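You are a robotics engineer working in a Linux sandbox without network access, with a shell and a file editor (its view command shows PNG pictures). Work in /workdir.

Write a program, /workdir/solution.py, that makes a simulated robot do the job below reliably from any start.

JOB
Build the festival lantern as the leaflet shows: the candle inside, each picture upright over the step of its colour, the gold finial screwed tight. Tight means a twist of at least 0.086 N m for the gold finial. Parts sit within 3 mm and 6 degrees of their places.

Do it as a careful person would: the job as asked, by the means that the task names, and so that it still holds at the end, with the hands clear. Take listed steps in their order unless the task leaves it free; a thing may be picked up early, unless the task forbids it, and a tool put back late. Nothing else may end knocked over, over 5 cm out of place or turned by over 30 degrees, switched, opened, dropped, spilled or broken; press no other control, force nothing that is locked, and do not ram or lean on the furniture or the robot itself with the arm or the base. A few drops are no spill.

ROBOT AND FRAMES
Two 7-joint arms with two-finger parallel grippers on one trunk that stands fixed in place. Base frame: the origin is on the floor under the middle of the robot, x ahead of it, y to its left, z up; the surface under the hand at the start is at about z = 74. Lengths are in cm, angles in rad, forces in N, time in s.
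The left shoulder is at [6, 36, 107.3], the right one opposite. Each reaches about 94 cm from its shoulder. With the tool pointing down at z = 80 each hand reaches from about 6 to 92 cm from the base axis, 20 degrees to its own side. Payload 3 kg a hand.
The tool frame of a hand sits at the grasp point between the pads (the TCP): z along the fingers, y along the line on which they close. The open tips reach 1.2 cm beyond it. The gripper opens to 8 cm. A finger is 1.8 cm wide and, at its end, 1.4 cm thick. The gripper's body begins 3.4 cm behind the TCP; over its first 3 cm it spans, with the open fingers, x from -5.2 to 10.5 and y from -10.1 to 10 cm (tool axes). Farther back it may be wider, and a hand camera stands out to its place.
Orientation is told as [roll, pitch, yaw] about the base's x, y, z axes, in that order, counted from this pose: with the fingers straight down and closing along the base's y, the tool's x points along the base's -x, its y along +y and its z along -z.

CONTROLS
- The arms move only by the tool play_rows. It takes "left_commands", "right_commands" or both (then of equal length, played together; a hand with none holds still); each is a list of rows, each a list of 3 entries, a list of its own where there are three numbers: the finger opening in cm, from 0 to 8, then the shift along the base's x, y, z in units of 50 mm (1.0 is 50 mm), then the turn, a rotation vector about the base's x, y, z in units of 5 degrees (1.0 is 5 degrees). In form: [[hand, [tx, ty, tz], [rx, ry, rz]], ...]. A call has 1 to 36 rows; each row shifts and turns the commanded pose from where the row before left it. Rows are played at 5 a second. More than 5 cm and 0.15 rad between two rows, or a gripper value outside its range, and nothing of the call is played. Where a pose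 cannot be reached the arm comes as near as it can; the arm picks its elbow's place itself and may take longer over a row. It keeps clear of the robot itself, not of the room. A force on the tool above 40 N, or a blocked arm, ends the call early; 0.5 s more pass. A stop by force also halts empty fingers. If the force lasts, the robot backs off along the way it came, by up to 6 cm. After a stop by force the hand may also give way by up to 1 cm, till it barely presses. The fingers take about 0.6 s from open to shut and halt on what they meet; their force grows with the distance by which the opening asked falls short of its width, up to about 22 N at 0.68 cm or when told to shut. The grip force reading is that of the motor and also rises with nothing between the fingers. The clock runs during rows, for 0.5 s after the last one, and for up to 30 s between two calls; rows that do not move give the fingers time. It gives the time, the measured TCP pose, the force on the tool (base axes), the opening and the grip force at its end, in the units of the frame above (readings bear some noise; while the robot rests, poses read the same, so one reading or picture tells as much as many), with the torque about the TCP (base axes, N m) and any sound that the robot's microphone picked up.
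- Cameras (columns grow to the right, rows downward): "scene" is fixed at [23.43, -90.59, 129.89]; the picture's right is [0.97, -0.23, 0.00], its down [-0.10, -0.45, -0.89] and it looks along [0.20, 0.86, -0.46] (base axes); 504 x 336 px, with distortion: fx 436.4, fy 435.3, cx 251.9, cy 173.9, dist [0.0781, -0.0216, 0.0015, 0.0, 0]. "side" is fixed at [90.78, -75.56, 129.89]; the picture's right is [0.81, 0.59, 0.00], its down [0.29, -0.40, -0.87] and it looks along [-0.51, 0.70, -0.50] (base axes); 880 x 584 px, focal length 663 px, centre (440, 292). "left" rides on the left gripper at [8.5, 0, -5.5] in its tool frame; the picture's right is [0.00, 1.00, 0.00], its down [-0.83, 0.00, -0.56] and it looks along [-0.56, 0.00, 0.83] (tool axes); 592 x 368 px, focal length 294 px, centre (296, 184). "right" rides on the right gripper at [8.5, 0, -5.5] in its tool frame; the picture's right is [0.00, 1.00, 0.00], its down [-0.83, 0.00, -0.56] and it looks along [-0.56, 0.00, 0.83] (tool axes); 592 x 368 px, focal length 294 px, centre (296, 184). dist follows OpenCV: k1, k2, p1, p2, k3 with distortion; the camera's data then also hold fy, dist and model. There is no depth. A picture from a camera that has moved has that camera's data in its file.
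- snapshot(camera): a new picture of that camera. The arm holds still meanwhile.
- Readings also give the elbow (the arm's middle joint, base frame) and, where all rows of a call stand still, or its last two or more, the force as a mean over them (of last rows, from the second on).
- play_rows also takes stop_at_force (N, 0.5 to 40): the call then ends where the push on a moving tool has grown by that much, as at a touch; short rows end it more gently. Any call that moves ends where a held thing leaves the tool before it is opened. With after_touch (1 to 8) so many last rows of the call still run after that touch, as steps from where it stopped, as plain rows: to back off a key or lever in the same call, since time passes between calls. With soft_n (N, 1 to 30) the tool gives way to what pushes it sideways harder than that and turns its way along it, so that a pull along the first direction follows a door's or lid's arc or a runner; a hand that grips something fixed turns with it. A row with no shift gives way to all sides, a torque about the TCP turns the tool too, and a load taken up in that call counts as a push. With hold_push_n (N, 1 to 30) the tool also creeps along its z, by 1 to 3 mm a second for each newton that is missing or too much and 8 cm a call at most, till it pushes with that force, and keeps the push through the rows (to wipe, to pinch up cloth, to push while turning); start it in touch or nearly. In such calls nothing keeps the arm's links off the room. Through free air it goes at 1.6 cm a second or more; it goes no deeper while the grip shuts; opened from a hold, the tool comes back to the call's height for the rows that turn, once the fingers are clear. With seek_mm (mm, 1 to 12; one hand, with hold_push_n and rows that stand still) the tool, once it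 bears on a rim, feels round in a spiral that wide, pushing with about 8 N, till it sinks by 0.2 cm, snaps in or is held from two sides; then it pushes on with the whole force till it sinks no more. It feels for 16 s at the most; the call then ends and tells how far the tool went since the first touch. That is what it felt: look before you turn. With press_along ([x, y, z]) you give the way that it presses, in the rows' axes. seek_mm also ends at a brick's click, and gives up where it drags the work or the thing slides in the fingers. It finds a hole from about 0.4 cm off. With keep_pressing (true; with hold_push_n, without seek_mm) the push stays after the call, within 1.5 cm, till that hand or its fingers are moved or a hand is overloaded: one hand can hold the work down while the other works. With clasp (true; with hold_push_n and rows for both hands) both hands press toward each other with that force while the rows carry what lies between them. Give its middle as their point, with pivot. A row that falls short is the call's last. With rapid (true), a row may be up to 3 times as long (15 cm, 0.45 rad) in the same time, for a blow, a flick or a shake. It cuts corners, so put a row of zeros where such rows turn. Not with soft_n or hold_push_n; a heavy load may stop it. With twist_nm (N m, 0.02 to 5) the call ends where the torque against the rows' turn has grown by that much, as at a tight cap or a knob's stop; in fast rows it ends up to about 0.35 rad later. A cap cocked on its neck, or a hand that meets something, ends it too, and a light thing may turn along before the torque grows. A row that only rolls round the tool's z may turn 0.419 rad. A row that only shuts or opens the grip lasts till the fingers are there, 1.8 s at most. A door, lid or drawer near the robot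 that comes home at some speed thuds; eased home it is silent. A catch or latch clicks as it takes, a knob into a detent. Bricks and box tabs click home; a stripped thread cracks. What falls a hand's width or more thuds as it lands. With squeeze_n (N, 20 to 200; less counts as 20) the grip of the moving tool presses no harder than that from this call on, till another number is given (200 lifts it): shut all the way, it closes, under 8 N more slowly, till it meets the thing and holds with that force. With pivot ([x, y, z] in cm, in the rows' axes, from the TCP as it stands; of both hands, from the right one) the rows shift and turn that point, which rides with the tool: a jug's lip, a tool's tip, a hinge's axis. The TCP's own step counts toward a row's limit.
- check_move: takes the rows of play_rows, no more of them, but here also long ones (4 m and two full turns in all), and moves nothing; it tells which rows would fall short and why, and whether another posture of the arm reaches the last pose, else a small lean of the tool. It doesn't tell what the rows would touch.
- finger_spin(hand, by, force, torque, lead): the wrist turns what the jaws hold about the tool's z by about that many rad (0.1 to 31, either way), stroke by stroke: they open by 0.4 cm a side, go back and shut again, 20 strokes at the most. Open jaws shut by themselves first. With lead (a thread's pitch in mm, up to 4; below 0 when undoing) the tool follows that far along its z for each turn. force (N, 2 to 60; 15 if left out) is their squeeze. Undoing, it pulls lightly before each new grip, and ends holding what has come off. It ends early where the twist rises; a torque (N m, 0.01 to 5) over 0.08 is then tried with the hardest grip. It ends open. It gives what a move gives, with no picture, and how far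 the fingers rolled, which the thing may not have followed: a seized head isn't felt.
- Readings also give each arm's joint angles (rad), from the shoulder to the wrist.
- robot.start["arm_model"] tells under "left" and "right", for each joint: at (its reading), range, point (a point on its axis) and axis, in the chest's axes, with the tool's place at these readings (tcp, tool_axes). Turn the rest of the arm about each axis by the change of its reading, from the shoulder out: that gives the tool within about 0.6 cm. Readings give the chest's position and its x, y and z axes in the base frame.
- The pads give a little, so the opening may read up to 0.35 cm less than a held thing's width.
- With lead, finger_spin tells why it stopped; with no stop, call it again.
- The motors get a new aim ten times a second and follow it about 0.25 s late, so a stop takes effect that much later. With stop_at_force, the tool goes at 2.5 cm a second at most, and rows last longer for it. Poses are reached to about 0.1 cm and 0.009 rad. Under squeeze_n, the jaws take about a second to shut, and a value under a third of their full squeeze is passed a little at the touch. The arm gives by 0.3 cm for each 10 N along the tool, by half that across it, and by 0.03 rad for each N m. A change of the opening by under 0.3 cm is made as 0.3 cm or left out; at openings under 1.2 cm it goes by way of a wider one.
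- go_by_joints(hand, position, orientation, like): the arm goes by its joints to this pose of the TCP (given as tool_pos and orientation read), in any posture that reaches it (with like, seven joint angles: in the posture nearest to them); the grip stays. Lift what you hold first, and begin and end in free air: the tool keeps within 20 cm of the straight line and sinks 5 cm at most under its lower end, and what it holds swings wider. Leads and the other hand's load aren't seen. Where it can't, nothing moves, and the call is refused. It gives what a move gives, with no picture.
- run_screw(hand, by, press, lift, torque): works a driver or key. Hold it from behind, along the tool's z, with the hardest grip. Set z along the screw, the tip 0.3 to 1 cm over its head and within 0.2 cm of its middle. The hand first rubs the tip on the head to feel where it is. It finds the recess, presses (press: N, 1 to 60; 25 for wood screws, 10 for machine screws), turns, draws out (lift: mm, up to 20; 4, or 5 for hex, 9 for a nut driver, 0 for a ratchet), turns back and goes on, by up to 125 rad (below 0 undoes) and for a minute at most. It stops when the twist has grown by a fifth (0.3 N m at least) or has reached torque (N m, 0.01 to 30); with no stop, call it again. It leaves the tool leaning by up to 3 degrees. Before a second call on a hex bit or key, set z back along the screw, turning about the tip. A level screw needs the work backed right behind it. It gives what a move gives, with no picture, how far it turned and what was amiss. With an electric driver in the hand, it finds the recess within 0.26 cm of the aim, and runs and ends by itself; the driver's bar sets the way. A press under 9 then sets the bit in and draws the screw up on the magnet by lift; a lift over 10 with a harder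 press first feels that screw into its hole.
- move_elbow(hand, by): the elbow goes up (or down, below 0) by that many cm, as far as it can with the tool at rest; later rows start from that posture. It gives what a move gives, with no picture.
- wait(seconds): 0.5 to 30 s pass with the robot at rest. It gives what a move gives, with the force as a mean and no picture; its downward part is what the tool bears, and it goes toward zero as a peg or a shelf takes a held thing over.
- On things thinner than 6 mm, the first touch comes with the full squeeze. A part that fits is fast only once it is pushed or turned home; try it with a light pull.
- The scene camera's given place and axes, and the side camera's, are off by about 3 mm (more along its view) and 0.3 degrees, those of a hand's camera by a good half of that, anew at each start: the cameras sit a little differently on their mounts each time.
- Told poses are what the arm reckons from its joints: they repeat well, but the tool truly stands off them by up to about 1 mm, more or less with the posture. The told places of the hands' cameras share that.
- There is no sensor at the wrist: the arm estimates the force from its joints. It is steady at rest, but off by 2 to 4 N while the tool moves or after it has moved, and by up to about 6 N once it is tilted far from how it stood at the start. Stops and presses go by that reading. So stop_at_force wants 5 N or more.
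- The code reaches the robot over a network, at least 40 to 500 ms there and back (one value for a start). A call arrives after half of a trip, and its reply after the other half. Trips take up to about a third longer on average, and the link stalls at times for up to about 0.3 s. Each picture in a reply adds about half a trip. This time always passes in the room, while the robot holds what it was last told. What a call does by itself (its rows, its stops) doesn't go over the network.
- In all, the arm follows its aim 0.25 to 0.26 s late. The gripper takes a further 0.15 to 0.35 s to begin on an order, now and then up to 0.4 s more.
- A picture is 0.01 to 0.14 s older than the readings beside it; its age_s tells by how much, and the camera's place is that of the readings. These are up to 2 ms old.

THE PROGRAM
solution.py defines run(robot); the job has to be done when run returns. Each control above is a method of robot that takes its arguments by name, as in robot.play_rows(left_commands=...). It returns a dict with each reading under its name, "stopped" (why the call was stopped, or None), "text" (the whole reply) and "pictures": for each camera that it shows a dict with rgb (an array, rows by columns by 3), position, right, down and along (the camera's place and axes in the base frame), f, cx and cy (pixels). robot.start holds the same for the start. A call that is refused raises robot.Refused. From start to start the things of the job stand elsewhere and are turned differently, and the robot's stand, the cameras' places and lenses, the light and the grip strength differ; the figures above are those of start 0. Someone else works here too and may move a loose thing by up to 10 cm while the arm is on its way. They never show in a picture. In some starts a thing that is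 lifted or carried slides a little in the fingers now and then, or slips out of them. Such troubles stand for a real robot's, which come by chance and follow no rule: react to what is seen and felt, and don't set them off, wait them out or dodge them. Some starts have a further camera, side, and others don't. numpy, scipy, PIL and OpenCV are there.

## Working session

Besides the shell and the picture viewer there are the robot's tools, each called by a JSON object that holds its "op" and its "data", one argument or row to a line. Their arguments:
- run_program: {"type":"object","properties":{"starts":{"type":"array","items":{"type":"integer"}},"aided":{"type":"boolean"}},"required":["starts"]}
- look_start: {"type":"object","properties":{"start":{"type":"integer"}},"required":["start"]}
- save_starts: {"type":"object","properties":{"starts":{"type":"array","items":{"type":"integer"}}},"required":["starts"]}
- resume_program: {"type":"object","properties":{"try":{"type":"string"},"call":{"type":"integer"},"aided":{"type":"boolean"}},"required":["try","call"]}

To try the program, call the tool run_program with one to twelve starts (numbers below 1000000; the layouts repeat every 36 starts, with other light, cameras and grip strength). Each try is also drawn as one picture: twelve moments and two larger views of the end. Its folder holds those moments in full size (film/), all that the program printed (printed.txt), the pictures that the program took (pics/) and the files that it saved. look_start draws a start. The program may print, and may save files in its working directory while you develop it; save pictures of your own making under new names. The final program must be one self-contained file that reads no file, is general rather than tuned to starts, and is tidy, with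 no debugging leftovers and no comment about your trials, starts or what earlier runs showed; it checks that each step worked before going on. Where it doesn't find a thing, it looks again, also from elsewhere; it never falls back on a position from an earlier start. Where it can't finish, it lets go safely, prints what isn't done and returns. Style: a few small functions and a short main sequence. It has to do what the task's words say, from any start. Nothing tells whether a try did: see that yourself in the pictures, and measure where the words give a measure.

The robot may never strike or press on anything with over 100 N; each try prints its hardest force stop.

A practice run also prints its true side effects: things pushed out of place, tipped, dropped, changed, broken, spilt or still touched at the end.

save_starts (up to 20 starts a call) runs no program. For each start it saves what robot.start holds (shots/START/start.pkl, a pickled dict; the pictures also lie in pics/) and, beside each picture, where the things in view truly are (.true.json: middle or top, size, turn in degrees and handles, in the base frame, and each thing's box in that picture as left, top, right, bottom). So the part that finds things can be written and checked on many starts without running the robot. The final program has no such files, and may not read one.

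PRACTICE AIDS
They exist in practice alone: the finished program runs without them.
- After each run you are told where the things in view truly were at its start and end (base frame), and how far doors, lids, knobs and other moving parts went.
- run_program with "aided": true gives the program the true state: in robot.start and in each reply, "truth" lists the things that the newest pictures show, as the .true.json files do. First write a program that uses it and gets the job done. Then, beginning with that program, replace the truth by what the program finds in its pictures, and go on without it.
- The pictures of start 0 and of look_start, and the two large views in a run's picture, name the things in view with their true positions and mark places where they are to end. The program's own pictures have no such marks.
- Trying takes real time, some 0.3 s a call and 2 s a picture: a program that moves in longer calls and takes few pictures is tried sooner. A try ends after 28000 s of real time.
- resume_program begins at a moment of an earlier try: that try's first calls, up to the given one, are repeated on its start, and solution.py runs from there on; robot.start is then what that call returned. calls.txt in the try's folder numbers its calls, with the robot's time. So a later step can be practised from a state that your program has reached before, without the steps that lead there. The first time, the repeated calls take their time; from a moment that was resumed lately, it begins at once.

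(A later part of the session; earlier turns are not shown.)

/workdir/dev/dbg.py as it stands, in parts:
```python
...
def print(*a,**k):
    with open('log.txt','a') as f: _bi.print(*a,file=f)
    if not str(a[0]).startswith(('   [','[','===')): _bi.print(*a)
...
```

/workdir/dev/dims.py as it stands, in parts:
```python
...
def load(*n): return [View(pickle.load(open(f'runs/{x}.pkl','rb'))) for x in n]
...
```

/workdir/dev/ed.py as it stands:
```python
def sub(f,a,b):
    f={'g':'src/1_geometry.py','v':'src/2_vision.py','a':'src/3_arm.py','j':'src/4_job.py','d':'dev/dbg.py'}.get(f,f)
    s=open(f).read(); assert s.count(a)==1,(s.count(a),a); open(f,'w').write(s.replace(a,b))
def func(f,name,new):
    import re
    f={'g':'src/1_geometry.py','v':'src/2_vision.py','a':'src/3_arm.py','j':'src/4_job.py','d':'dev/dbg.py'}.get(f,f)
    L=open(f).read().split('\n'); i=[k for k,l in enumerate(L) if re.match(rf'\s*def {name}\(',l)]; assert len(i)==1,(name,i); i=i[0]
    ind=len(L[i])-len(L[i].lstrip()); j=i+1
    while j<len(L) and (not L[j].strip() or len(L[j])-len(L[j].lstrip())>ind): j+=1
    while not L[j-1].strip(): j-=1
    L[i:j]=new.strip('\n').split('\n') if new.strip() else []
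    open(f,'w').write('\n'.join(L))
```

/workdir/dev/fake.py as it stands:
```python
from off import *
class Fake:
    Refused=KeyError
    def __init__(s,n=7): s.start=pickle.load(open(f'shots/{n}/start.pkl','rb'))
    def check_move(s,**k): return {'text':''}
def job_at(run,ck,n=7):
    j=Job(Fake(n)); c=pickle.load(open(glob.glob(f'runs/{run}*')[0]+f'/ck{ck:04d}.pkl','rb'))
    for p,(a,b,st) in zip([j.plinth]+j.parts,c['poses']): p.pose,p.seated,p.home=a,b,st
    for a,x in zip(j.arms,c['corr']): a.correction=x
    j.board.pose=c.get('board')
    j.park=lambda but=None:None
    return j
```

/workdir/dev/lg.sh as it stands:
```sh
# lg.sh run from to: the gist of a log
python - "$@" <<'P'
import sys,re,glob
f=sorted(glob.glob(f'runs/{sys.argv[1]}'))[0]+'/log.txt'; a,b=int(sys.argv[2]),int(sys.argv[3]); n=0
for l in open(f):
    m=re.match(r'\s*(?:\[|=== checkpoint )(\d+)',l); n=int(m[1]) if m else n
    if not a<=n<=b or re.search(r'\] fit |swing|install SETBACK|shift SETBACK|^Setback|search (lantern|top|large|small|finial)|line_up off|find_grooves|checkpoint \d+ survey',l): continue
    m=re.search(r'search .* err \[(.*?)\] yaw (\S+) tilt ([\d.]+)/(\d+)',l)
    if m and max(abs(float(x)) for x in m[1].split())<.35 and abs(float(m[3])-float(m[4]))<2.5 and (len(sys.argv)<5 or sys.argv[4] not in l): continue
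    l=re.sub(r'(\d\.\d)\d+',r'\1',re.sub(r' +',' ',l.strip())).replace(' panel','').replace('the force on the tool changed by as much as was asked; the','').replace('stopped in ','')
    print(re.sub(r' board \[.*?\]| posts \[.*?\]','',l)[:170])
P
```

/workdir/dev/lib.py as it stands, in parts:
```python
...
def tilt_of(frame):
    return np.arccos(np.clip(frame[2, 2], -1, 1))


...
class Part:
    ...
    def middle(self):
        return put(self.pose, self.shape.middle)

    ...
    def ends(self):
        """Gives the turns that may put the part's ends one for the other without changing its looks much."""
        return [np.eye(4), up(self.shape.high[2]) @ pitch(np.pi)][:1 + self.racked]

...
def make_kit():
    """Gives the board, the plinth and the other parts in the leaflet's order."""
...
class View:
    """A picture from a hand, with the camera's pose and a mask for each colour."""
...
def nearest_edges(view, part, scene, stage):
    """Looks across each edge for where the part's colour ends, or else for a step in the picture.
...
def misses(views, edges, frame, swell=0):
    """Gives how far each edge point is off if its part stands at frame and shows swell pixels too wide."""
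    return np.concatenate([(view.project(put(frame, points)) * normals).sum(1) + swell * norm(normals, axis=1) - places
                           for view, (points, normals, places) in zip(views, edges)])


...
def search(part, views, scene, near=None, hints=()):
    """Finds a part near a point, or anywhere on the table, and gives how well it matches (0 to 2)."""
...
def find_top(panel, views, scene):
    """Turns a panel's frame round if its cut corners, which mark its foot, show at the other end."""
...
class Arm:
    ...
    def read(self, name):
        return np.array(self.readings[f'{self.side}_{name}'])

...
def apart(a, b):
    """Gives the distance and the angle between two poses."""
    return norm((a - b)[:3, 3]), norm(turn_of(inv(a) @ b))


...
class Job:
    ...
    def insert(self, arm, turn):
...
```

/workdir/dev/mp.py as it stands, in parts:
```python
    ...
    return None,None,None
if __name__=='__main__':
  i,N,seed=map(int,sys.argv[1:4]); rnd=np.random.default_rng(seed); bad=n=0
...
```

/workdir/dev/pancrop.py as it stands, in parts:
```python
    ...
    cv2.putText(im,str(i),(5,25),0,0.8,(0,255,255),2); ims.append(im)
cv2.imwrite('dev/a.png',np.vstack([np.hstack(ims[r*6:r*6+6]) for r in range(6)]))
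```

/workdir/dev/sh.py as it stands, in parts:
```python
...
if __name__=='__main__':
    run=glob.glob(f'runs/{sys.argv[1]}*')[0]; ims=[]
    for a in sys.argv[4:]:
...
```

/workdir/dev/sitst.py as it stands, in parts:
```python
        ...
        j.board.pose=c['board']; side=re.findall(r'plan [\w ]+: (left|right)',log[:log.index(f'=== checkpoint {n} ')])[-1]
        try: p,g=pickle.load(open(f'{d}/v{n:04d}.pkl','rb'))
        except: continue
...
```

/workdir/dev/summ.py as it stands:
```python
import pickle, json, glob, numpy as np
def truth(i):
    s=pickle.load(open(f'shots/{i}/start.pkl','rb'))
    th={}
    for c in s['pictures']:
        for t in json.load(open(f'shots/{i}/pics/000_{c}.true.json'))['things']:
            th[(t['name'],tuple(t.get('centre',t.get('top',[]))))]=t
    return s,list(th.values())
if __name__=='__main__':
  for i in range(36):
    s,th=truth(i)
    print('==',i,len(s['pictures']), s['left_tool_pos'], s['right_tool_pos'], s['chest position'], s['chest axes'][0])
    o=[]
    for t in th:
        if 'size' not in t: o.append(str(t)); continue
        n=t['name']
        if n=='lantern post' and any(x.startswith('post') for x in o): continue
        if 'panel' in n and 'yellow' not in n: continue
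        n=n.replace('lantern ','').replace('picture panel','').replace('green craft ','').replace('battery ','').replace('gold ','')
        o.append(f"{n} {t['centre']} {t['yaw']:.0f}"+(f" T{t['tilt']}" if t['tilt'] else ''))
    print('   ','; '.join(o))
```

{"op": "run_program", "data": {
  "starts": [2,4,8,13,33],
  "aided": true
}}

```text
start 2: the program ran to its end; ended at 1906 s after 754 calls; force stops 2, the hardest at 40 N; side effects: none; picture: runs/052_start2/film.png
truly, at the start (base frame, cm): lantern plinth middle [64.8, -4.6, 76.4], turned 107.0 degrees; battery candle middle [46.9, 0.1, 77.8], turned -51.0 degrees; lantern post middle [52.6, 31.9, 81.4], turned -89.0 degrees; lantern post middle [52.7, 25.9, 81.4], turned -89.0 degrees; lantern post middle [52.8, 19.9, 81.4], turned -89.0 degrees; lantern post middle [52.9, 13.9, 81.4], turned -89.0 degrees; yellow picture panel middle [52.3, -16.6, 80.4], turned 1.0 degrees; blue picture panel middle [52.4, -22.2, 80.4], turned 1.0 degrees; orange picture panel middle [52.5, -27.8, 80.4], turned 1.0 degrees; purple picture panel middle [52.5, -33.4, 80.4], turned 1.0 degrees; top frame middle [66.8, 15.5, 79.3], turned -179.0 degrees; large roof middle [72.8, -30.7, 76.7], turned -108.0 degrees; small roof middle [73.1, 37.6, 76.5], turned 33.0 degrees; gold finial middle [43.9, -28.7, 76.2], turned 138.0 degrees; green craft board middle [62.1, -0.4, 75.3], turned -89.0 degrees; lantern leaflet middle [97.5, 22.4, 87.3], turned -78.0 degrees
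truly, at the end (base frame, cm): lantern plinth middle [64.9, -4.6, 76.4], turned 107.0 degrees; battery candle middle [64.9, -4.6, 79.3], turned -79.0 degrees; lantern post middle [68.2, 1.7, 82.8], turned -73.0 degrees; lantern post middle [58.7, -1.3, 82.8], turned -73.0 degrees; lantern post middle [71.2, -7.9, 82.8], turned -73.0 degrees; lantern post middle [61.7, -10.8, 82.8], turned -73.0 degrees; yellow picture panel middle [56.2, -22.5, 76.8], turned 3.0 degrees; blue picture panel middle [14.5, -12.9, 4.7], turned 139.0 degrees; orange picture panel middle [52.6, -28.3, 80.4], turned 1.0 degrees; purple picture panel middle [55.5, -36.3, 75.9], turned 0.0 degrees; top frame middle [66.8, 15.5, 79.3], turned -179.0 degrees; large roof middle [72.9, -30.7, 76.7], turned -108.0 degrees; small roof middle [73.1, 37.7, 76.5], turned 33.0 degrees; gold finial middle [44.0, -28.6, 76.2], turned 140.0 degrees
Setback: dropped.
Setback: the fingers missed the purple panel.
Setback: the fingers missed the orange panel.
Setback: the fingers missed the orange panel.
Setback: the fingers missed the purple panel.
Setback: the fingers missed the purple panel.
Setback: the fingers missed the orange panel.
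Setback: the fingers missed the orange panel.
Setback: the fingers missed the purple panel.
Setback: dropped.
Setback: the blue panel is not where it was.
Setback: dropped.
Setback: the fingers missed the yellow panel.
Setback: the blue panel is not to be seen.
Setback: the blue panel is not to be seen.
Setback: the fingers do not get under the yellow panel.
Setback: the fingers do not get under the yellow panel.
Setback: the blue panel is not to be seen.
Setback: the fingers do not get under the yellow panel.

start 4: the program ran to its end; ended at 1523 s after 631 calls; force stops 1, the hardest at 40 N; side effects: la cub is still touched; picture: runs/052_start4/film.png
truly, at the start (base frame, cm): lantern plinth middle [54.1, -6.0, 76.4], turned -90.0 degrees; battery candle middle [28.9, -2.7, 77.1], turned 39.0 degrees; lantern post middle [38.9, 26.4, 81.4], turned -90.0 degrees; lantern post middle [38.9, 20.4, 81.4], turned -90.0 degrees; lantern post middle [39.0, 14.4, 81.4], turned -90.0 degrees; lantern post middle [39.0, 8.4, 81.4], turned -90.0 degrees; yellow picture panel middle [38.2, -22.1, 80.4], turned 0.0 degrees; blue picture panel middle [38.2, -27.7, 80.4], turned 0.0 degrees; orange picture panel middle [38.3, -33.3, 80.4], turned 0.0 degrees; purple picture panel middle [38.3, -38.9, 80.4], turned 0.0 degrees; top frame middle [57.4, 14.4, 79.3], turned -84.0 degrees; large roof middle [56.0, -29.9, 76.7], turned 145.0 degrees; small roof middle [57.9, 29.1, 76.6], turned -14.0 degrees; gold finial middle [31.6, -15.2, 76.8], turned 144.0 degrees; green craft board middle [48.1, -6.0, 75.3], turned -90.0 degrees; lantern leaflet middle [84.2, 17.3, 87.3], turned -110.0 degrees
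truly, at the end (base frame, cm): lantern plinth middle [54.1, -6.0, 76.4], turned -90.0 degrees; battery candle middle [54.1, -6.0, 79.4], turned -84.0 degrees; lantern post middle [59.0, -0.9, 82.8], turned -90.0 degrees; lantern post middle [49.1, -1.0, 82.8], turned -89.0 degrees; lantern post middle [59.2, -10.9, 82.8], turned -89.0 degrees; lantern post middle [49.2, -11.0, 82.8], turned -89.0 degrees; yellow picture panel middle [35.2, -3.2, 75.3], turned 13.0 degrees; blue picture panel middle [38.2, -27.2, 80.4], turned 0.0 degrees; orange picture panel middle [38.0, -30.2, 80.6], turned 0.0 degrees; purple picture panel middle [21.7, -29.9, 74.1], turned 146.0 degrees; top frame middle [57.4, 14.5, 79.3], turned -84.0 degrees; large roof middle [55.9, -29.8, 76.7], turned 145.0 degrees; small roof middle [57.9, 29.1, 76.6], turned -14.0 degrees; gold finial middle [28.5, -15.8, 75.0], turned 75.0 degrees
Setback: dropped.
Setback: the fingers do not get round the purple panel.
Setback: dropped.
Setback: no hand can take the orange panel.
Setback: no hand can take the purple panel.
Setback: no hand can take the purple panel.
Setback: no hand can take the orange panel.
Setback: no hand can take the orange panel.
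Setback: no hand can take the purple panel.
Setback: no hand can take the orange panel.
Setback: the fingers do not get round the blue panel.
Setback: the fingers do not get round the blue panel.
Setback: dropped.
Setback: no slot can take the yellow panel.
Setback: the fingers do not get round the blue panel.
Setback: the fingers do not get round the blue panel.
Setback: no slot can take the yellow panel.
Setback: the fingers missed the yellow panel.
Setback: the fingers missed the yellow panel.

start 8: the program ran to its end; ended at 1733 s after 797 calls; force stops 1, the hardest at 40 N; side effects: none; picture: runs/052_start8/film.png
truly, at the start (base frame, cm): lantern plinth middle [69.7, -4.2, 76.4], turned 70.0 degrees; battery candle middle [44.8, -1.4, 77.8], turned 93.0 degrees; lantern post middle [53.7, 29.7, 81.4], turned -92.0 degrees; lantern post middle [53.5, 23.7, 81.4], turned -92.0 degrees; lantern post middle [53.3, 17.7, 81.4], turned -92.0 degrees; lantern post middle [53.1, 11.7, 81.4], turned -92.0 degrees; yellow picture panel middle [51.2, -18.8, 80.4], turned -2.0 degrees; blue picture panel middle [51.0, -24.4, 80.4], turned -2.0 degrees; orange picture panel middle [50.9, -30.0, 80.4], turned -2.0 degrees; purple picture panel middle [50.7, -35.6, 80.4], turned -2.0 degrees; top frame middle [70.7, 14.5, 79.3], turned -92.0 degrees; large roof middle [71.8, -29.3, 76.7], turned 71.0 degrees; small roof middle [62.5, 30.4, 76.6], turned -118.0 degrees; gold finial middle [47.4, 5.4, 76.8], turned 84.0 degrees; green craft board middle [61.7, -3.1, 75.3], turned -92.0 degrees; lantern leaflet middle [93.4, 24.9, 87.3], turned -88.0 degrees
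truly, at the end (base frame, cm): lantern plinth middle [69.7, -4.2, 76.4], turned 70.0 degrees; battery candle middle [69.7, -4.2, 79.3], turned 119.0 degrees; lantern post middle [66.8, 2.2, 82.8], turned -110.0 degrees; lantern post middle [76.0, -1.3, 82.8], turned -21.0 degrees; lantern post middle [63.3, -7.2, 82.8], turned -111.0 degrees; lantern post middle [72.6, -10.6, 82.8], turned -110.0 degrees; yellow picture panel middle [51.6, -18.3, 80.4], turned -2.0 degrees; blue picture panel middle [53.3, -19.0, 80.4], turned -2.0 degrees; orange picture panel middle [65.1, -2.5, 82.8], turned 70.0 degrees; purple picture panel middle [68.1, -8.9, 82.8], turned 160.0 degrees; top frame middle [70.7, 14.5, 79.3], turned -92.0 degrees; large roof middle [73.6, -25.8, 76.7], turned 63.0 degrees; small roof middle [62.5, 30.4, 76.6], turned -118.0 degrees; gold finial middle [47.4, 5.4, 76.8], turned 84.0 degrees
Setback: dropped.
Setback: the purple panel does not go in.
Setback: dropped.
Setback: the fingers missed the orange panel.
Setback: dropped.
Setback: the fingers do not get round the blue panel.
Setback: the fingers missed the yellow panel.
Setback: the fingers missed the yellow panel.
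Setback: the fingers missed the blue panel.
Setback: the fingers missed the blue panel.
Setback: the fingers missed the yellow panel.
Setback: the fingers missed the yellow panel.
Setback: the fingers missed the blue panel.

start 13: the program ran to its end; ended at 1581 s after 716 calls; force stops 0; side effects: none; picture: runs/052_start13/film.png
truly, at the start (base frame, cm): lantern plinth middle [50.9, 1.2, 76.4], turned -114.0 degrees; battery candle middle [30.9, 25.3, 77.8], turned -26.0 degrees; lantern post middle [38.5, 36.3, 81.4], turned -90.0 degrees; lantern post middle [38.5, 30.3, 81.4], turned -90.0 degrees; lantern post middle [38.5, 24.3, 81.4], turned -90.0 degrees; lantern post middle [38.5, 18.3, 81.4], turned -90.0 degrees; yellow picture panel middle [37.5, -12.2, 80.4], turned 0.0 degrees; blue picture panel middle [37.5, -17.8, 80.4], turned 0.0 degrees; orange picture panel middle [37.5, -23.4, 80.4], turned 0.0 degrees; purple picture panel middle [37.5, -29.0, 80.4], turned 0.0 degrees; top frame middle [56.0, 21.6, 79.3], turned -90.0 degrees; large roof middle [59.2, -20.5, 76.7], turned -16.0 degrees; small roof middle [55.9, 38.2, 76.6], turned 14.0 degrees; gold finial middle [28.8, -20.7, 75.6], turned -108.0 degrees; green craft board middle [47.5, 3.8, 75.3], turned -90.0 degrees; lantern leaflet middle [83.3, 25.4, 87.3], turned -100.0 degrees
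truly, at the end (base frame, cm): lantern plinth middle [50.9, 1.2, 76.4], turned -114.0 degrees; lantern post middle [48.4, 7.8, 82.8], turned 156.0 degrees; lantern post middle [57.6, 3.7, 82.8], turned -115.0 degrees; lantern post middle [44.3, -1.2, 82.8], turned -113.0 degrees; lantern post middle [53.4, -5.4, 82.8], turned -116.0 degrees; yellow picture panel middle [32.5, -0.1, 75.3], turned 13.0 degrees; blue picture panel middle [48.8, -3.2, 82.8], turned 156.0 degrees; orange picture panel middle [55.6, -0.8, 82.8], turned 65.0 degrees; purple picture panel middle [52.8, 5.8, 82.8], turned -24.0 degrees; top frame middle [56.0, 21.6, 79.3], turned -90.0 degrees; large roof middle [60.0, -18.1, 76.7], turned -21.0 degrees; small roof middle [55.9, 38.2, 76.6], turned 14.0 degrees; gold finial middle [28.8, -20.7, 75.6], turned -108.0 degrees
Setback: dropped.
Setback: no hand can take the purple panel.
Setback: dropped.
Setback: the purple panel does not go in.
Setback: the purple panel does not go in.
Setback: dropped.
Setback: dropped.
Setback: the fingers missed the yellow panel.
Setback: the fingers do not get under the yellow panel.
Setback: the fingers do not get under the yellow panel.
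Setback: the fingers do not get under the yellow panel.

start 33: the program ran to its end; ended at 4239 s after 1658 calls; force stops 8, the hardest at 80 N; side effects: la bear on the floor; picture: runs/052_start33/film.png
truly, at the start (base frame, cm): lantern plinth middle [48.6, -7.3, 76.4], turned -91.0 degrees; battery candle middle [29.3, -6.8, 77.8], turned 78.0 degrees; lantern post middle [34.1, 25.4, 81.4], turned -91.0 degrees; lantern post middle [34.0, 19.4, 81.4], turned -91.0 degrees; lantern post middle [33.9, 13.4, 81.4], turned -91.0 degrees; lantern post middle [33.8, 7.4, 81.4], turned -91.0 degrees; yellow picture panel middle [32.4, -23.1, 80.4], turned -1.0 degrees; blue picture panel middle [32.3, -28.7, 80.4], turned -1.0 degrees; orange picture panel middle [32.2, -34.2, 80.4], turned -1.0 degrees; purple picture panel middle [32.1, -39.8, 80.4], turned -1.0 degrees; top frame middle [49.5, 9.4, 79.3], turned -97.0 degrees; large roof middle [52.3, -37.2, 76.7], turned 24.0 degrees; small roof middle [42.3, 30.8, 76.4], turned 9.0 degrees; gold finial middle [23.7, -30.0, 76.2], turned -50.0 degrees; lantern leaflet middle [72.4, 13.3, 87.3], turned -92.0 degrees; green craft board middle [42.6, -7.2, 75.3], turned -91.0 degrees
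truly, at the end (base frame, cm): lantern plinth middle [45.3, -7.8, 76.4], turned -104.0 degrees; battery candle middle [45.3, -7.8, 79.3], turned 19.0 degrees; lantern post middle [48.9, -13.8, 82.8], turned 165.0 degrees; lantern post middle [56.0, -0.2, 76.1], turned -10.0 degrees; lantern post middle [39.1, -11.4, 82.8], turned -105.0 degrees; lantern post middle [51.3, -4.2, 82.8], turned -14.0 degrees; yellow picture panel middle [33.0, -23.1, 79.6], turned 38.0 degrees; blue picture panel middle [54.5, -29.8, 75.3], turned 89.0 degrees; orange picture panel middle [-1.4, 37.8, 0.1], turned -58.0 degrees; purple picture panel middle [40.0, 14.5, 75.3], turned -1.0 degrees; top frame middle [55.0, 22.8, 79.3], turned -90.0 degrees; large roof middle [30.0, -3.8, 76.7], turned -12.0 degrees; small roof middle [42.3, 31.1, 76.4], turned 7.0 degrees; gold finial middle [23.7, -29.8, 76.2], turned -42.0 degrees
Setback: dropped.
Setback: the fingers missed the purple panel.
Setback: dropped.
Setback: the orange panel is not where it was.
Setback: the fingers missed the purple panel.
Setback: the fingers missed the purple panel.
Setback: the orange panel is not to be seen.
Setback: the orange panel is not to be seen.
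Setback: the orange panel is not to be seen.
Setback: dropped.
Setback: the fingers missed the blue panel.
Setback: dropped.
Setback: the lantern is not where it was.
Setback: the fingers do not get round the post.
Setback: the fingers do not get round the post.
Setback: the post is not where it was.
Setback: the fingers missed the post.
Setback: the post is not where it was.
Setback: the post is not where it was.
Setback: the purple panel cannot be brought to stand free.
Setback: the yellow panel left the fingers.
Setback: the left arm was stopped on its way.
Setback: the fingers missed the blue panel.
Setback: the fingers missed the blue panel.
```

```bash
cd /workdir; sh dev/lg.sh 052_start13 130 720 | cut -c1-150 | grep -v "checkpoint\|lower left -\?0.[012]\|pick gap" | head -90
```

```text
[136] check_seated post [ 0.0 -0.1 0.1 -0.0 -0.0 -0.0]
[138] plan purple: right take [ 37.6 -29.1 83.8] lean 0 yaw -0 strain 2.2 give [52.9 5.8 86.7] lean 0 yaw 155 strain 0.8
=== drop purple call 151 row 2 [ 37.5 -28.9 97.3 ]
[161] search purple 1.4 at [ 45.4 -34.9 75.0] tilt 87.0 yaw -111.1 | err [-0.1 0.2 0.0] yaw -8.1 tilt 87.0/92
[165] search purple 1.7 at [ 45.6 -35.1 75.1] tilt 87.5 yaw -111.7 | err [0.0 0.0 0.1] yaw -8.7 tilt 87.5/92
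[165] inspect purple at [ 45.6 -35.1 75.1] tilt 92 slope 10 | err [0.0 0.0 0.1] yaw 9.8 tilt 92.5/92
[165] plan purple: none
[165] drag False to [ -1.8 -39.1 -0.0]
[165] make_room False
[165] retrieve SETBACK no hand can take the purple
[175] search purple 1.6 at [ 45.6 -35.1 75.3] tilt 92.3 yaw 86.4 | err [0.0 0.0 0.3] yaw 9.4 tilt 92.3/92
[176] plan orange: right take [ 37.6 -23.3 83.9] lean 0 yaw 0 strain 1.1 give [55.4 -0.8 86.8] lean 0 yaw 65 strain 0.0
=== drop orange call 193 row 3 [ 37.1 -23.4 100.0]
[203] search orange 1.2 at [ 37.6 -24.3 80.4] tilt 0.2 yaw 180.0 | err [ 0.0 -0.4 0.1 ] yaw -0.0 tilt 0.2/6
[207] inspect orange at [ 37.5 -23.7 80.5] tilt 6 slope 84 | err [-0.0 0.1 0.1] yaw -0.0 tilt 6.1/6
[208] plan orange: right take [ 37.6 -24.2 84.3] lean 10 yaw 0 strain 0.6 give [55.5 -0.8 87.2] lean 8 yaw 65 strain 0.1
[233] check_seated orange [ 0.0 -0.1 0.0 -0.0 0.0 -0.0]
=== installed orange
[238] inspect purple at [ 45.6 -35.1 75.1 ] tilt 92 slope 9 | err [0.0 0.0 0.1 ] yaw 9.5 tilt 92.1/92
[238] plan purple: none
[241] STOP row 14 (right hand):  [([-0.1, 0.0, -1.0], [42.7, -31.5, 76.7])] None
[244] drag True to [ 2.4 -35.1 0.1 ]
[248] inspect purple at [ 49.8 -31.5 75.4] tilt 90 slope 0 | err [0.1 0.0 0.1] yaw 0.8 tilt 89.9/90
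[248] plan purple: none
[251] STOP row 17 (right hand):  [([-0.6, -0.1, -2.7], [49.1, -35.1, 78.4])] None
[252] scooping length 8.8 slope -0.0 across [-0.2 -0.9] bite 0.3
[257] lift gap 0.2
[266] set_down done
[266] scoop done
[270] inspect purple at [ 37.3 -28.6 79.6] tilt 90 slope 88 | err [-0.0 0.1 0.0] yaw 2.0 tilt 89.8/90
[272] plan purple: left take [ 33.7 -28.6 81.7] lean 22 yaw -180 strain 8.6 give [ 37.9 -23.2 85.8] lean 43 yaw -180 strain 13.9
[283] lift gap 0.2
[290] STOP row 5 (left hand):  c [([-0.4, -0.4, 1.1], [37.6, -23.2, 87.3])] None
[290] lower left 1.7 f [-0.4 -0.4 1.1]
[293] STOP row 13 (left hand):  [([-2.4, -2.5, 0.5], [37.7, -23.4, 85.9])] None
[293] lower left 0.3 f [-2.4 -2.5 0.5]
[295] set_down done
[303] search purple 1.6 at [ 40.0 -23.2 80.1] tilt 3.3 yaw -0.7 | err [ 0.0 0.1 -0.2] yaw 0.3 tilt 3.3/180
[303] inspect purple at [ 40.0 -23.2 80.1] tilt 3 slope 87 | err [ 0.0 0.1 -0.2] yaw 0.3 tilt 3.3/180
[304] plan purple: right take [ 40. -23.1 83.5] lean 3 yaw -1 strain 0.4 give [53.1 5.9 86.9] lean 0 yaw 155 strain 0.8
[309] search purple 1.3 at [ 39.9 -23.4 80.4] tilt 0.1 yaw 179.1 | err [-0.0 -0.0 0.0] yaw 0.1 tilt 0.1/180
[326] STOP row 5 (right hand):  [([1.7, 0.5, -1.8], [52.9, 5.8, 97.3])] None
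[328] STOP row 3 (right hand):  [([2.4, 0.2, -0.4], [52.9, 5.8, 97.3])] None
[328] lower left 11.3 f [ 2.4 0.2 -0.4]
[339] STOP row 6 (right hand):  [([0.4, -0.8, 0.0], [53.0, 5.8, 97.3])] None
[341] STOP row 3 (right hand):  [([-0.6, -0.6, -0.5], [53.0, 5.9, 97.3])] None
[341] lower left 11.3 f [-0.6 -0.6 -0.5]
[348] STOP row 7 (right hand):  [([0.2, 0.6, -2.4], [53.0, 5.7, 97.2])] None
[350] STOP row 4 (right hand):  [([0.9, 0.5, -2.7], [53.0, 5.7, 97.2])] None
[350] lower left 11.2 f [ 0.9 0.5 -2.7]
[357] STOP row 6 (right hand):  [([-0.3, -0.4, 0.0], [53.0, 5.7, 97.3])] None
[359] STOP row 3 (right hand):  [([0.7, -0.6, -0.7], [53.0, 5.8, 97.3])] None
[359] lower left 11.2 f [ 0.7 -0.6 -0.7]
[368] set_down done
[378] search purple 1.2 at [ 39.9 -23.2 80.5] tilt 0.1 yaw 179.3 | err [-0.0 0.2 0.1] yaw 0.3 tilt 0.1/180
[382] search purple 1.6 at [ 39.9 -23.3 80.2 ] tilt 3.6 yaw -1.2 | err [-0. 0.1 -0.1] yaw -0.2 tilt 3.6/180
[382] inspect purple at [ 39.9 -23.3 80.2 ] tilt 4 slope 86 | err [-0. 0.1 -0.1] yaw -0.2 tilt 3.6/180
[383] plan purple: right take [ 40. -23.1 83.9] lean 8 yaw -1 strain 0.5 give [53. 5.9 87.1] lean 7 yaw 156 strain 0.9
[387] search purple 1.2 at [ 39.9 -23.4 80.4] tilt 0.2 yaw -1.0 | err [-0.0 0.0 0.0] yaw 0.0 tilt 0.2/180
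[404] STOP row 6 (right hand):  [([0.8, -1.3, -0.6], [53.2, 5.7, 97.6])] None
[406] STOP row 3 (right hand):  [([1.4, -1.1, -1.6], [53.2, 5.8, 97.6])] None
[406] lower left 11.3 f [ 1.4 -1.1 -1.6]
[413] STOP row 6 (right hand):  [([0.3, -1.1, -0.1], [53.1, 5.7, 97.6])] None
[415] STOP row 3 (right hand):  [([1.2, -0.6, -0.4], [53.1, 5.7, 97.6])] None
[415] lower left 11.3 f [ 1.2 -0.6 -0.4]
[422] STOP row 6 (right hand):  [([1.0, -0.2, 0.1], [53.2, 5.8, 97.6])] None
[424] STOP row 3 (right hand):  [([2.2, 0.1, -1.2], [53.1, 5.8, 97.6])] None
[424] lower left 11.2 f [ 2.2 0.1 -1.2]
[433] STOP row 6 (right hand):  [([1.3, -1.7, 0.9], [53.2, 5.7, 97.5])] None
[435] STOP row 3 (right hand):  [([1.1, -1.0, 0.4], [53.2, 5.7, 97.5])] None
[435] lower left 11.1 f [ 1.1 -1. 0.4]
[442] STOP row 13 (right hand):  [([1.3, -0.9, 0.5], [39.4, -23.4, 84.1])] None
[444] set_down done
[454] search purple 1.0 at [ 39.8 -22.7 80.9] tilt 4.3 yaw 0.2 | err [0.0 0.1 0.5] yaw 0.2 tilt 4.3/174
[458] search purple 1.5 at [ 39.8 -22.8 80.2] tilt 10.0 yaw -1.5 | err [ 0.0 0.0 -0.1] yaw -1.5 tilt 10.0/174
[458] inspect purple at [ 39.8 -22.8 80.2] tilt 10 slope 80 | err [ 0.0 0.0 -0.1] yaw -1.5 tilt 10.0/174
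[458] plan purple: none
[459] plan purple: right take [ 42.3 -22.3 83.7] lean 44 yaw -6 strain 4.1 give [ 40.2 -28.9 83.9] lean 45 yaw -0 strain 4.0
[463] search purple 1.2 at [ 39.8 -22.9 80.6] tilt 5.2 yaw -179.9 | err [ 0.0 -0.0 0.2] yaw 0.1 tilt 5.2/174
[478] STOP row 14 (right hand):  [([3.1, 0.3, 0.7], [40.1, -28.9, 84.0])] None
[480] set_down done
[484] search purple 1.6 at [ 37.1 -28.8 80.4] tilt 0.4 yaw -0.1 | err [0.0 0.0 0.0] yaw -0.1 tilt 0.4/180
[484] inspect purple at [ 37.1 -28.8 80.4] tilt 0 slope 90 | err [0.0 0.0 0.0] yaw -0.1 tilt 0.0/180
[485] plan purple: right take [ 37.1 -28.9 84.2] lean 7 yaw -0 strain 0.8 give [52.9 5.8 87. ] lean 7 yaw 156 strain 0.9
[490] search purple 1.3 at [ 37.1 -28.9 80.5] tilt 0.1 yaw 0.1 | err [ 0.0 -0.0 0.1] yaw 0.1 tilt 0.1/180
[513] check_seated purple [-0.0 0.0 -0.0 -0.0 -0.0 0.0]
=== installed purple
[514] plan blue: right take [ 37.6 -17.8 84. ] lean 0 yaw -0 strain 0.6 give [48.8 -3.2 86.8] lean 0 yaw 155 strain 0.5
=== drop blue call 527 row 2 [ 37.5 -17.8 96.2]
[543] inspect blue at [ 37.3 -17.7 80.4 ] tilt 0 slope 90 | err [-0.2 0.0 -0. ] yaw 0.1 tilt 0.0/0
```

```bash
cd /workdir && cat > dev/pv.py <<'E'
# pv.py run n[:x0,y0,x1,y1] ...: montage of saved views
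import sys,glob,pickle,cv2,numpy as np
d=sorted(glob.glob(f'runs/{sys.argv[1]}*'))[0]; ims=[]; fs=sorted(glob.glob(d+'/v*.pkl'))
for a in sys.argv[2:]:
    n,_,c=a.partition(':'); f=min(fs,key=lambda f:abs(int(f[-8:-4])-int(n))); im=np.array(pickle.load(open(f,'rb'))[0]['rgb'])
    if c: x0,y0,x1,y1=map(int,c.split(',')); im=im[y0:y1,x0:x1]
    im=cv2.resize(im,(592,368),interpolation=cv2.INTER_CUBIC); cv2.putText(im,f[-8:-4],(5,20),0,.7,(255,0,0),2); ims.append(im)
if len(ims)%2: ims.append(ims[0]*0)
cv2.imwrite('dev/a.png',np.vstack([np.hstack(ims[k:k+2]) for k in range(0,len(ims),2)])[...,::-1])
E
python dev/pv.py 052_start13 248 270 303 484
```

```text
(no output)
```

View /workdir/dev/a.png

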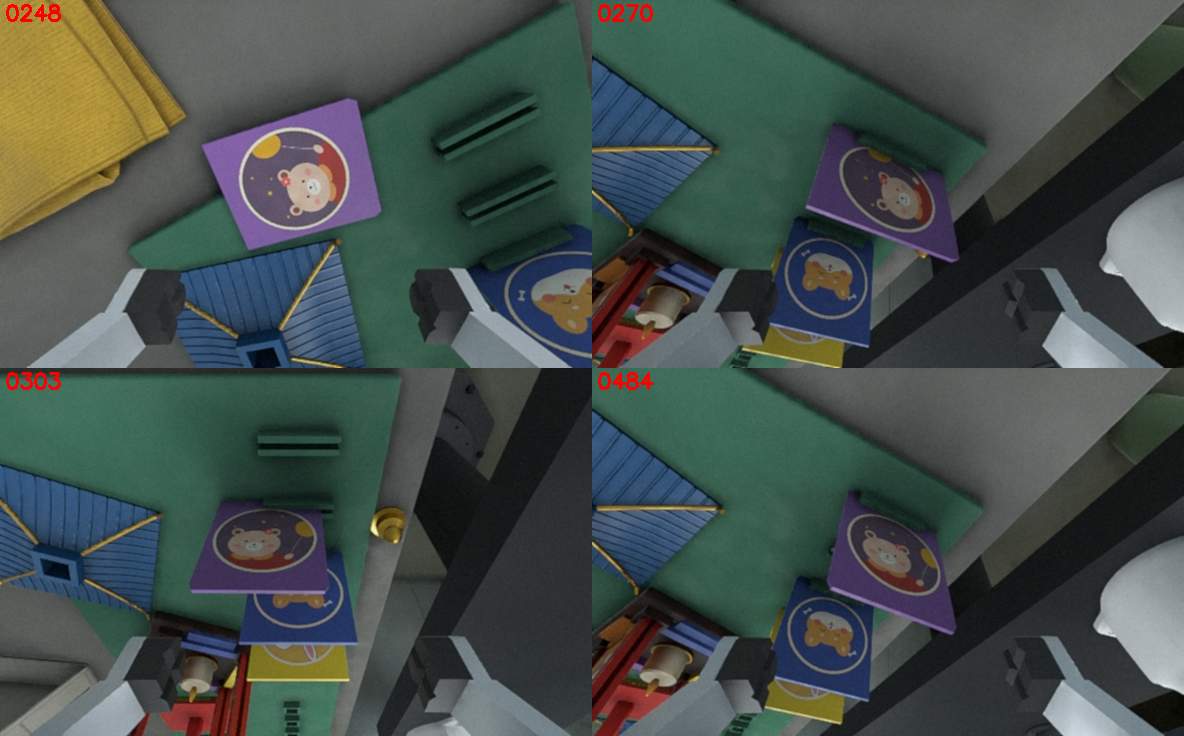

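```bash
cd /workdir && cat dev/off.py | head -30; cat > dev/tops.py <<'E'
# collects the views of every inspect of a panel
from fake import *
import re
out=[]
for d in sorted(glob.glob('runs/04[2-8]*')+glob.glob('runs/05[2-9]*')+glob.glob('runs/06*')):
    try: L=open(d+'/log.txt').read(); S=pickle.load(open(d+'/shots.pkl','rb'))
    except Exception: continue
    for m in re.finditer(r'\[(\d+)\] inspect (\w+ panel)(.*)',L):
        n=int(m[1]); e=[e for e in S.get(n,[]) if e['name']==m[2] and len(e['views'])==2]
        t=re.search(r'/(\d+)$',m[3])
        if e: out.append((d,n,e[0],int(t[1]) if t else None))
pickle.dump(out,open('dev/tops.pkl','wb')); print(len(out))
E
python dev/tops.py
```

```text
import sys,glob,json,time,pickle; sys.path[:0]=['.','dev']
from lib import *
import lib as S
from summ import truth
np.set_printoptions(precision=2,suppress=True,linewidth=170)
def pic(f):
    p=json.load(open(f[:-4]+'.json')); p['rgb']=cv2.imread(f)[:,:,::-1]; return p
def overlay(view,parts,scene,scale=2,creases=True):
    im=cv2.resize(np.uint8(view.image[:,:,::-1]*(0.6+0.4*view.clear[...,None])),None,fx=scale,fy=scale,interpolation=cv2.INTER_CUBIC)
    for p in parts:
        e=nearest_edges(view,p,scene,(not creases,0,2))
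        if not len(e[0]): continue
        r=abs(misses([view],[e],p.pose)); uv=view.project(put(p.pose,e[0]))
        for (u,v),x in zip((uv+.5)*scale,r): cv2.circle(im,(int(u),int(v)),1,(0,255,0) if x<.4 else (255,0,255),-1)
    return im
def nearest_truth(p,th):
    key={'top frame':'frame'}.get(p.name,p.name).replace(' panel',' picture')
    c=[t for t in th if key in t['name']]
    return min(c,key=lambda t:norm(np.array(t['centre'])-p.middle())) if c else None
241
```

```bash
cd /workdir && cat > dev/tops2.py <<'E'
from fake import *
D=pickle.load(open('dev/tops.pkl','rb')); board,pl,parts=make_kit(); allp=[pl]+parts
def load(d,e):
    for p,q in zip(allp,e['poses']): p.pose=q
    part=allp[e['i']]; part.pose=e['after']
    return part,[View(*pickle.load(open(f'{d}/v{n:04d}.pkl','rb')),c) for n,c in zip(e['views'],e['corr'])],[p for p in allp if p.pose is not None]
def cut(panel,views,scene,stage):
    o=[]
    for v in views:
        pts,nrm,plc=edge=nearest_edges(v,panel,scene,stage); scale=norm(panel.middle()-v.camera[:3,3])/v.focal
        er=-misses([v],[edge],panel.pose)/norm(nrm,axis=1)*scale if len(pts) else np.zeros(0)
        for s in(-1,1):
            a=er[(pts[:,0]*s>4)&(abs(pts[:,2]-.2)<.15)]; b=er[(pts[:,0]*s>4.3)&(abs(pts[:,2]-1.5)<1)]
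            a,b=a[np.isfinite(a)],b[np.isfinite(b)]
            if len(a)>3 and len(b)>1: o.append(np.median(a)-np.median(b))
    return o
if __name__=='__main__':
  R=[]
  for d,n,e,t in D[int(sys.argv[1])::2]:
    part,views,scene=load(d,e); b=part.pose; r=[]
    for end in part.ends:
        part.pose=b@end; r.append([cut(part,views,scene,st) for st in((True,.3,3),(False,.3,3))])
    part.pose=b; find_top(part,views,scene); old=int(apart(part.pose,b)[1]>1)
    R.append((d,n,t,np.degrees(tilt_of(b)),old,r))
  pickle.dump(R,open(f'dev/tops{sys.argv[1]}.pkl','wb'))
E
(OMP_NUM_THREADS=1 python dev/tops2.py 0 & OMP_NUM_THREADS=1 python dev/tops2.py 1; wait); python - <<'E'
import pickle,numpy as np
R=sum((pickle.load(open(f'dev/tops{k}.pkl','rb')) for k in(0,1)),[])
G={k:[[],[]] for k in('right','wrong')}; bad=0;n=0
for d,c,t,tb,old,r in R:
    if t is None or 60<t<120: continue
    k=int((t>90)!=(tb>90)); n+=1; bad+=old!=k
    for s in(0,1): G['right'][s]+=r[k][s]; G['wrong'][s]+=r[1-k][s]
print(n,'old wrong',bad)
for k in G:
    for s in(0,1): print(k,s,len(G[k][s]),np.percentile(G[k][s],[2,10,25,50,75,90,98]).round(2))
print('lying')
for s in(0,1):
    v=np.array([[np.median(r[k][s]) if r[k][s] else np.nan for k in(0,1)] for d,c,t,tb,old,r in R if 60<tb<120])
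    print(s,len(v),np.isnan(v).sum(0),np.nanpercentile(np.sort(v,1),[2,10,50,90,98],axis=0).round(2).T.tolist(),np.nanpercentile(abs(v[:,0]-v[:,1]),[2,5,10,25,50]).round(2))
E
```

```text
48 old wrong 6
right 0 70 [-0.06 -0.03 -0.02 -0.    0.04  0.06  0.11]
right 1 71 [-0.14 -0.06 -0.02 -0.01  0.01  0.05  0.12]
wrong 0 148 [-0.04  0.06  0.1   0.14  0.19  0.23  0.27]
wrong 1 155 [-0.02  0.02  0.08  0.13  0.17  0.21  0.25]
lying
0 192 [5 5] [[-0.07, -0.05, -0.02, 0.01, 0.09], [0.02, 0.06, 0.1, 0.15, 0.18]] [0.05 0.06 0.07 0.1  0.12]
1 192 [1 2] [[-0.04, -0.02, -0.01, -0.0, 0.05], [0.02, 0.07, 0.13, 0.16, 0.19]] [0.03 0.06 0.08 0.12 0.14]
```

```bash
cd /workdir && python - <<'E'
import pickle,numpy as np
R=sum((pickle.load(open(f'dev/tops{k}.pkl','rb')) for k in(0,1)),[])
ev=lambda r:sum(np.clip(np.array(r[0]+r[1])-.06,-.08,.08))
for d,c,t,tb,old,r in sorted(R,key=lambda x:x[:2]):
    e=ev(r[0])-ev(r[1]); k=None if t is None or 60<t<120 else int((t>90)!=(tb>90))
    if (k is not None and (e>0)!=k) or abs(e)<.15 or (e>0)!=old: print(d[5:],c,t,round(tb),'old',old,'truth',k,round(e,2),[[np.round(x,2).tolist() for x in h] for h in r] if abs(e)<.15 or k is not None and (e>0)!=k else '')
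E
```

```text
046_start0 222 0 0 old 0 truth 0 -0.08 [[[], []], [[0.06, 0.04, -0.07, 0.17], [0.11, 0.08, 0.04, 0.12]]]
048_start13 702 90 84 old 0 truth None 0.18 
048_start13 720 90 87 old 1 truth None -0.2 
048_start13 912 90 110 old 0 truth None -0.1 [[[-0.1, 0.06], [-0.09, 0.06, 0.1]], [[0.04], [0.05]]]
048_start13 971 90 106 old 0 truth None 0.11 [[[], [0.01, -0.05]], [[], [-0.04, -0.03, -0.1]]]
048_start13 1084 90 77 old 0 truth None 0.21 
048_start2 527 91 92 old 1 truth None 0.14 [[[0.1, 0.08], [0.17, 0.16, -0.28]], [[], []]]
048_start2 539 91 96 old 0 truth None 0.11 [[[0.12, 0.09], [0.19, 0.01, 0.12, -0.01]], [[], []]]
048_start29 377 90 90 old 1 truth None -0.59 
048_start29 654 90 90 old 1 truth None -0.46 
048_start8 193 0 0 old 0 truth 0 0 [[[], []], [[], []]]
048_start8 253 90 90 old 1 truth None -0.54 
048_start8 291 109 71 old 0 truth None 0.38 
052_start13 270 90 90 old 1 truth None -0.46 
052_start13 303 180 3 old 0 truth 1 0.36 
052_start13 382 180 4 old 0 truth 1 0.24 
052_start13 458 174 10 old 0 truth 1 0.24 
052_start13 484 180 0 old 0 truth 1 0.33 
052_start33 1506 90 92 old 1 truth None -0.31 
052_start4 175 134 45 old 0 truth 1 0.21 
052_start8 232 90 90 old 1 truth None -0.39 
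052_start8 264 180 4 old 0 truth 1 0.02 [[[], []], [[-0.05, 0.06, 0.09, 0.19], [-0.04, 0.1, 0.12, -0.02]]]
```

```bash
cd /workdir && python - <<'E'
import sys; sys.path.insert(0,'dev')
from ed import *
func('v','find_top','''
def bulges(panel, view, scene, by_colour):
    """Gives how far a panel's outline sticks out at each corner that should be cut, against the side above it."""
    points, normals, _ = edges = nearest_edges(view, panel, scene, (by_colour, 0.3, 3))
    pixel = norm(panel.middle() - view.camera[:3, 3]) / view.focal
    out = -misses([view], [edges], panel.pose) / norm(normals, axis=1) * pixel
    for side in (-1, 1):
        here = (points[:, 0] * side > 4) & np.isfinite(out)
        cut, flank = out[here & (abs(points[:, 2] - 0.2) < 0.15)], out[here & (abs(points[:, 2] - 1.5) < 1)]
        if len(cut) > 3 and len(flank) > 1:
            yield np.median(cut) - np.median(flank)


def find_top(panel, views, scene):
    """Turns a panel's frame round if its cut corners, which mark its foot, show at the other end."""
    uncut, before = [], panel.pose
    for panel.pose in (before @ end for end in panel.ends):
        uncut.append(sum(np.clip(bulge - 0.06, -0.08, 0.08) for view, by_colour in product(views, (True, False))
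                         for bulge in bulges(panel, view, scene, by_colour)))
    panel.pose = before @ panel.ends[int(uncut[0] > uncut[1] + 0.03)]
''')
E
cat > dev/g.sh <<'E'
sh dev/lg.sh $1 $2 $3 | sed 's/ | err \[[^]]*\] yaw [^ ]* tilt/ |/; s/ strain / s/g; s/ hand): *c\? */ /; s/\] None//' | cut -c1-130 | grep -v "checkpoint\|lower left -\?0.[0123]\|pick gap\|set_down done\|scoop done\|: none\|retrieve SETBACK\|scoop SETBACK\|pick SETBACK\|check_seated\|search "
E
sh dev/g.sh 052_start13 544 720; echo; sh dev/g.sh 052_start2 150 800 | head -70
```

```text
[544] plan blue: left take [ 37.4 -17.8 83.7] lean 0 yaw -180 s2.4 give [48.8 -3.3 86.8] lean 0 yaw -25 s0.3
=== installed blue
[574] plan yellow: right take [ 37.6 -12.2 83.7] lean 0 yaw 0 s0.8 give [46.2 3.3 86.6] lean 0 yaw 66 s0.1
=== drop yellow call 589 row 8 [ 39.9 -3.5 100.0]
[603] inspect yellow at [37.0 -1.3 76.2] tilt 90 slope 10 | 89.5/90
[607] STOP row 17 (right [([1.3, 0.8, 0.2], [35.7, 2.9, 79.6])
[608] scooping length 10.5 slope 0.0 across [-0.2 0.9] bite -0.0
[613] lift SETBACK the fingers missed the yellow
[628] inspect yellow at [37.1 -2.0 76.1] tilt 90 slope 10 | 89.7/90
[631] STOP row 12 (left [([-2.3, 0.0, 1.2], [36.2, 1.4, 77.4])
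[634] drag True to [-14.0 -4.1 0.1 ]
[639] inspect yellow at [34.2 -1.0 75.4] tilt 90 slope 0 | 89.5/90
[642] STOP row 14 (left [([-1.7, -0.5, 1.9], [34.3, -1.0, 76.7])
[645] drag True to [-15.1 -3.5 0.1 ]
[650] inspect yellow at [32.3 -0.1 75.3] tilt 90 slope 0 | 89.9/90
[656] scooping length 8.8 slope -0.0 across [-0.9 -0.2] bite 0.9
[657] STOP row 7 (right [([0.7, -1.0, -0.8], [29.1, -0.7, 77.8])
[675] inspect yellow at [32.3 -0.1 75.3] tilt 90 slope 0 | 89.9/90
[681] scooping length 8.8 slope -0.0 across [-0.9 -0.2] bite 0.8
[682] STOP row 8 (right [([1.1, -1.8, 1.0], [29.1, -0.7, 77.8])
[698] inspect yellow at [32.5 -0.0 75.5] tilt 90 slope 0 | 89.7/90
[702] scooping length 8.8 slope -0.0 across [-0.9 -0.2] bite 1.0
[703] STOP row 6 (right [([1.2, 0.1, -0.4], [29.2, -0.7, 78.0])
=== gave up yellow

=== drop purple call 154 row 6 [ 57.5 -26.6 98.5]
[169] inspect purple at [ 54.7 -28.3 80.4] tilt 15 slope 75 | 15.3/15
[170] plan purple: right take [ 57.4 -27.3 83.7] lean 47 yaw -3 s4.4 give [ 55.2 -33.2 83.9] lean 45 yaw 1 s3.9
[181] lift SETBACK the fingers missed the purple
[192] plan orange: right take [ 52.6 -26.8 84. ] lean 7 yaw 1 s0.3 give [60.2 -5.8 86.8] lean 0 yaw 108 s0.0
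[203] lift SETBACK the fingers missed the orange
[214] plan orange: right take [ 52.6 -26.9 83.7] lean 6 yaw 1 s0.2 give [60.3 -5.8 86.7] lean 0 yaw 107 s0.0
[227] lift SETBACK the fingers missed the orange
[242] inspect purple at [ 55.0 -27.8 80.4] tilt 8 slope 82 | 8.2/9
[243] plan purple: right take [ 55. -27.3 83.8] lean 8 yaw 1 s0.3 give [66.5 -9.2 86.7] lean 0 yaw 15 s0.2
[254] lift SETBACK the fingers missed the purple
[268] inspect purple at [ 55.0 -27.7 80.5] tilt 9 slope 81 | 9.1/10
[269] plan purple: right take [ 55. -27.2 84.2] lean 12 yaw -0 s0.4 give [66.5 -9.2 87. ] lean 7 yaw 15 s0.3
[282] lift SETBACK the fingers missed the purple
[293] plan orange: right take [ 52.6 -26.9 83.8] lean 8 yaw 0 s0.3 give [60.3 -5.8 87. ] lean 7 yaw 108 s0.1
[306] lift SETBACK the fingers missed the orange
[317] plan orange: right take [ 52.4 -26.6 84.1] lean 10 yaw 1 s0.4 give [60.2 -5.7 87.3] lean 8 yaw 108 s0.1
[330] lift SETBACK the fingers missed the orange
=== gave up orange
[345] inspect purple at [ 55.0 -27.7 80.4 ] tilt 9 slope 81 | 9.5/10
[346] plan purple: right take [ 57.3 -27.1 84.5] lean 18 yaw 179 s5.0 give [64.3 -9.8 87.4] lean 15 yaw 14 s0.6
[360] lift SETBACK the fingers missed the purple
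=== gave up purple
[371] plan blue: right take [ 52.6 -22. 83.8] lean 0 yaw 1 s0.3 give [63.6 0.4 86.7] lean 0 yaw 17 s0.2
=== drop blue call 384 row 8 [ 57.6 -8.8 100.1]
[399] inspect SETBACK the blue is not where it was
[429] plan yellow: right take [ 52.4 -16.3 83.8] lean 0 yaw 0 s0.4 give [69.8 -3. 86.7] lean 0 yaw 107 s0.2
=== drop yellow call 442 row 5 [ 55.0 -14.6 100.0]
[476] inspect yellow at [ 56.8 -21.9 77.4] tilt 69 slope 21 | 69.2/69
[479] STOP row 17 (right [([0.5, -0.4, 0.0], [59.5, -21.1, 79.0])
[482] drag True to [ -1.7 -22.3 0.1 ]
[486] inspect yellow at [ 57.0 -22.0 77.5] tilt 80 slope 20 | 80.3/80
[489] STOP row 16 (right [([0.7, 1.2, 1.1], [60.5, -21.3, 79.7])
[490] scooping length 8.8 slope -0.2 across [0.9 0.1] bite -0.2
[495] lift SETBACK the fingers missed the yellow
[530] confirm SETBACK the blue does not sit in its place
[564] confirm SETBACK the blue does not sit in its place
[598] inspect yellow at [ 55.9 -22.3 76.9] tilt 87 slope 17 | 87.0/87
[605] scooping length 8.8 slope 0.2 across [-0.9 -0.0] bite 0.9
[606] STOP row 5 (left the force on the tool passed its limit at 40 N (the readings [([1.2, 0.9, 2.8], [53.7, -22.4, 81.0])
[640] inspect yellow at [ 56.0 -22.3 76.9] tilt 87 slope 17 | 87.2/87
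[646] scooping length 8.8 slope 0.2 across [-0.9 -0.0] bite 0.9
[647] STOP row 8 (left [([1.7, 1.0, 0.6], [52.9, -22.8, 80.9])
[683] confirm SETBACK the blue does not sit in its place
=== gave up blue
[716] inspect yellow at [ 56.1 -22.3 76.9 ] tilt 87 slope 17 | 87.1/87
[722] scooping length 8.8 slope 0.2 across [-0.9 -0.0] bite 1.1
[723] STOP row 6 (left the force on the tool passed its limit at 40 N (the readings [([0.8, 0.1, 2.7], [53.8, -22.6, 81.0])
=== gave up yellow
```

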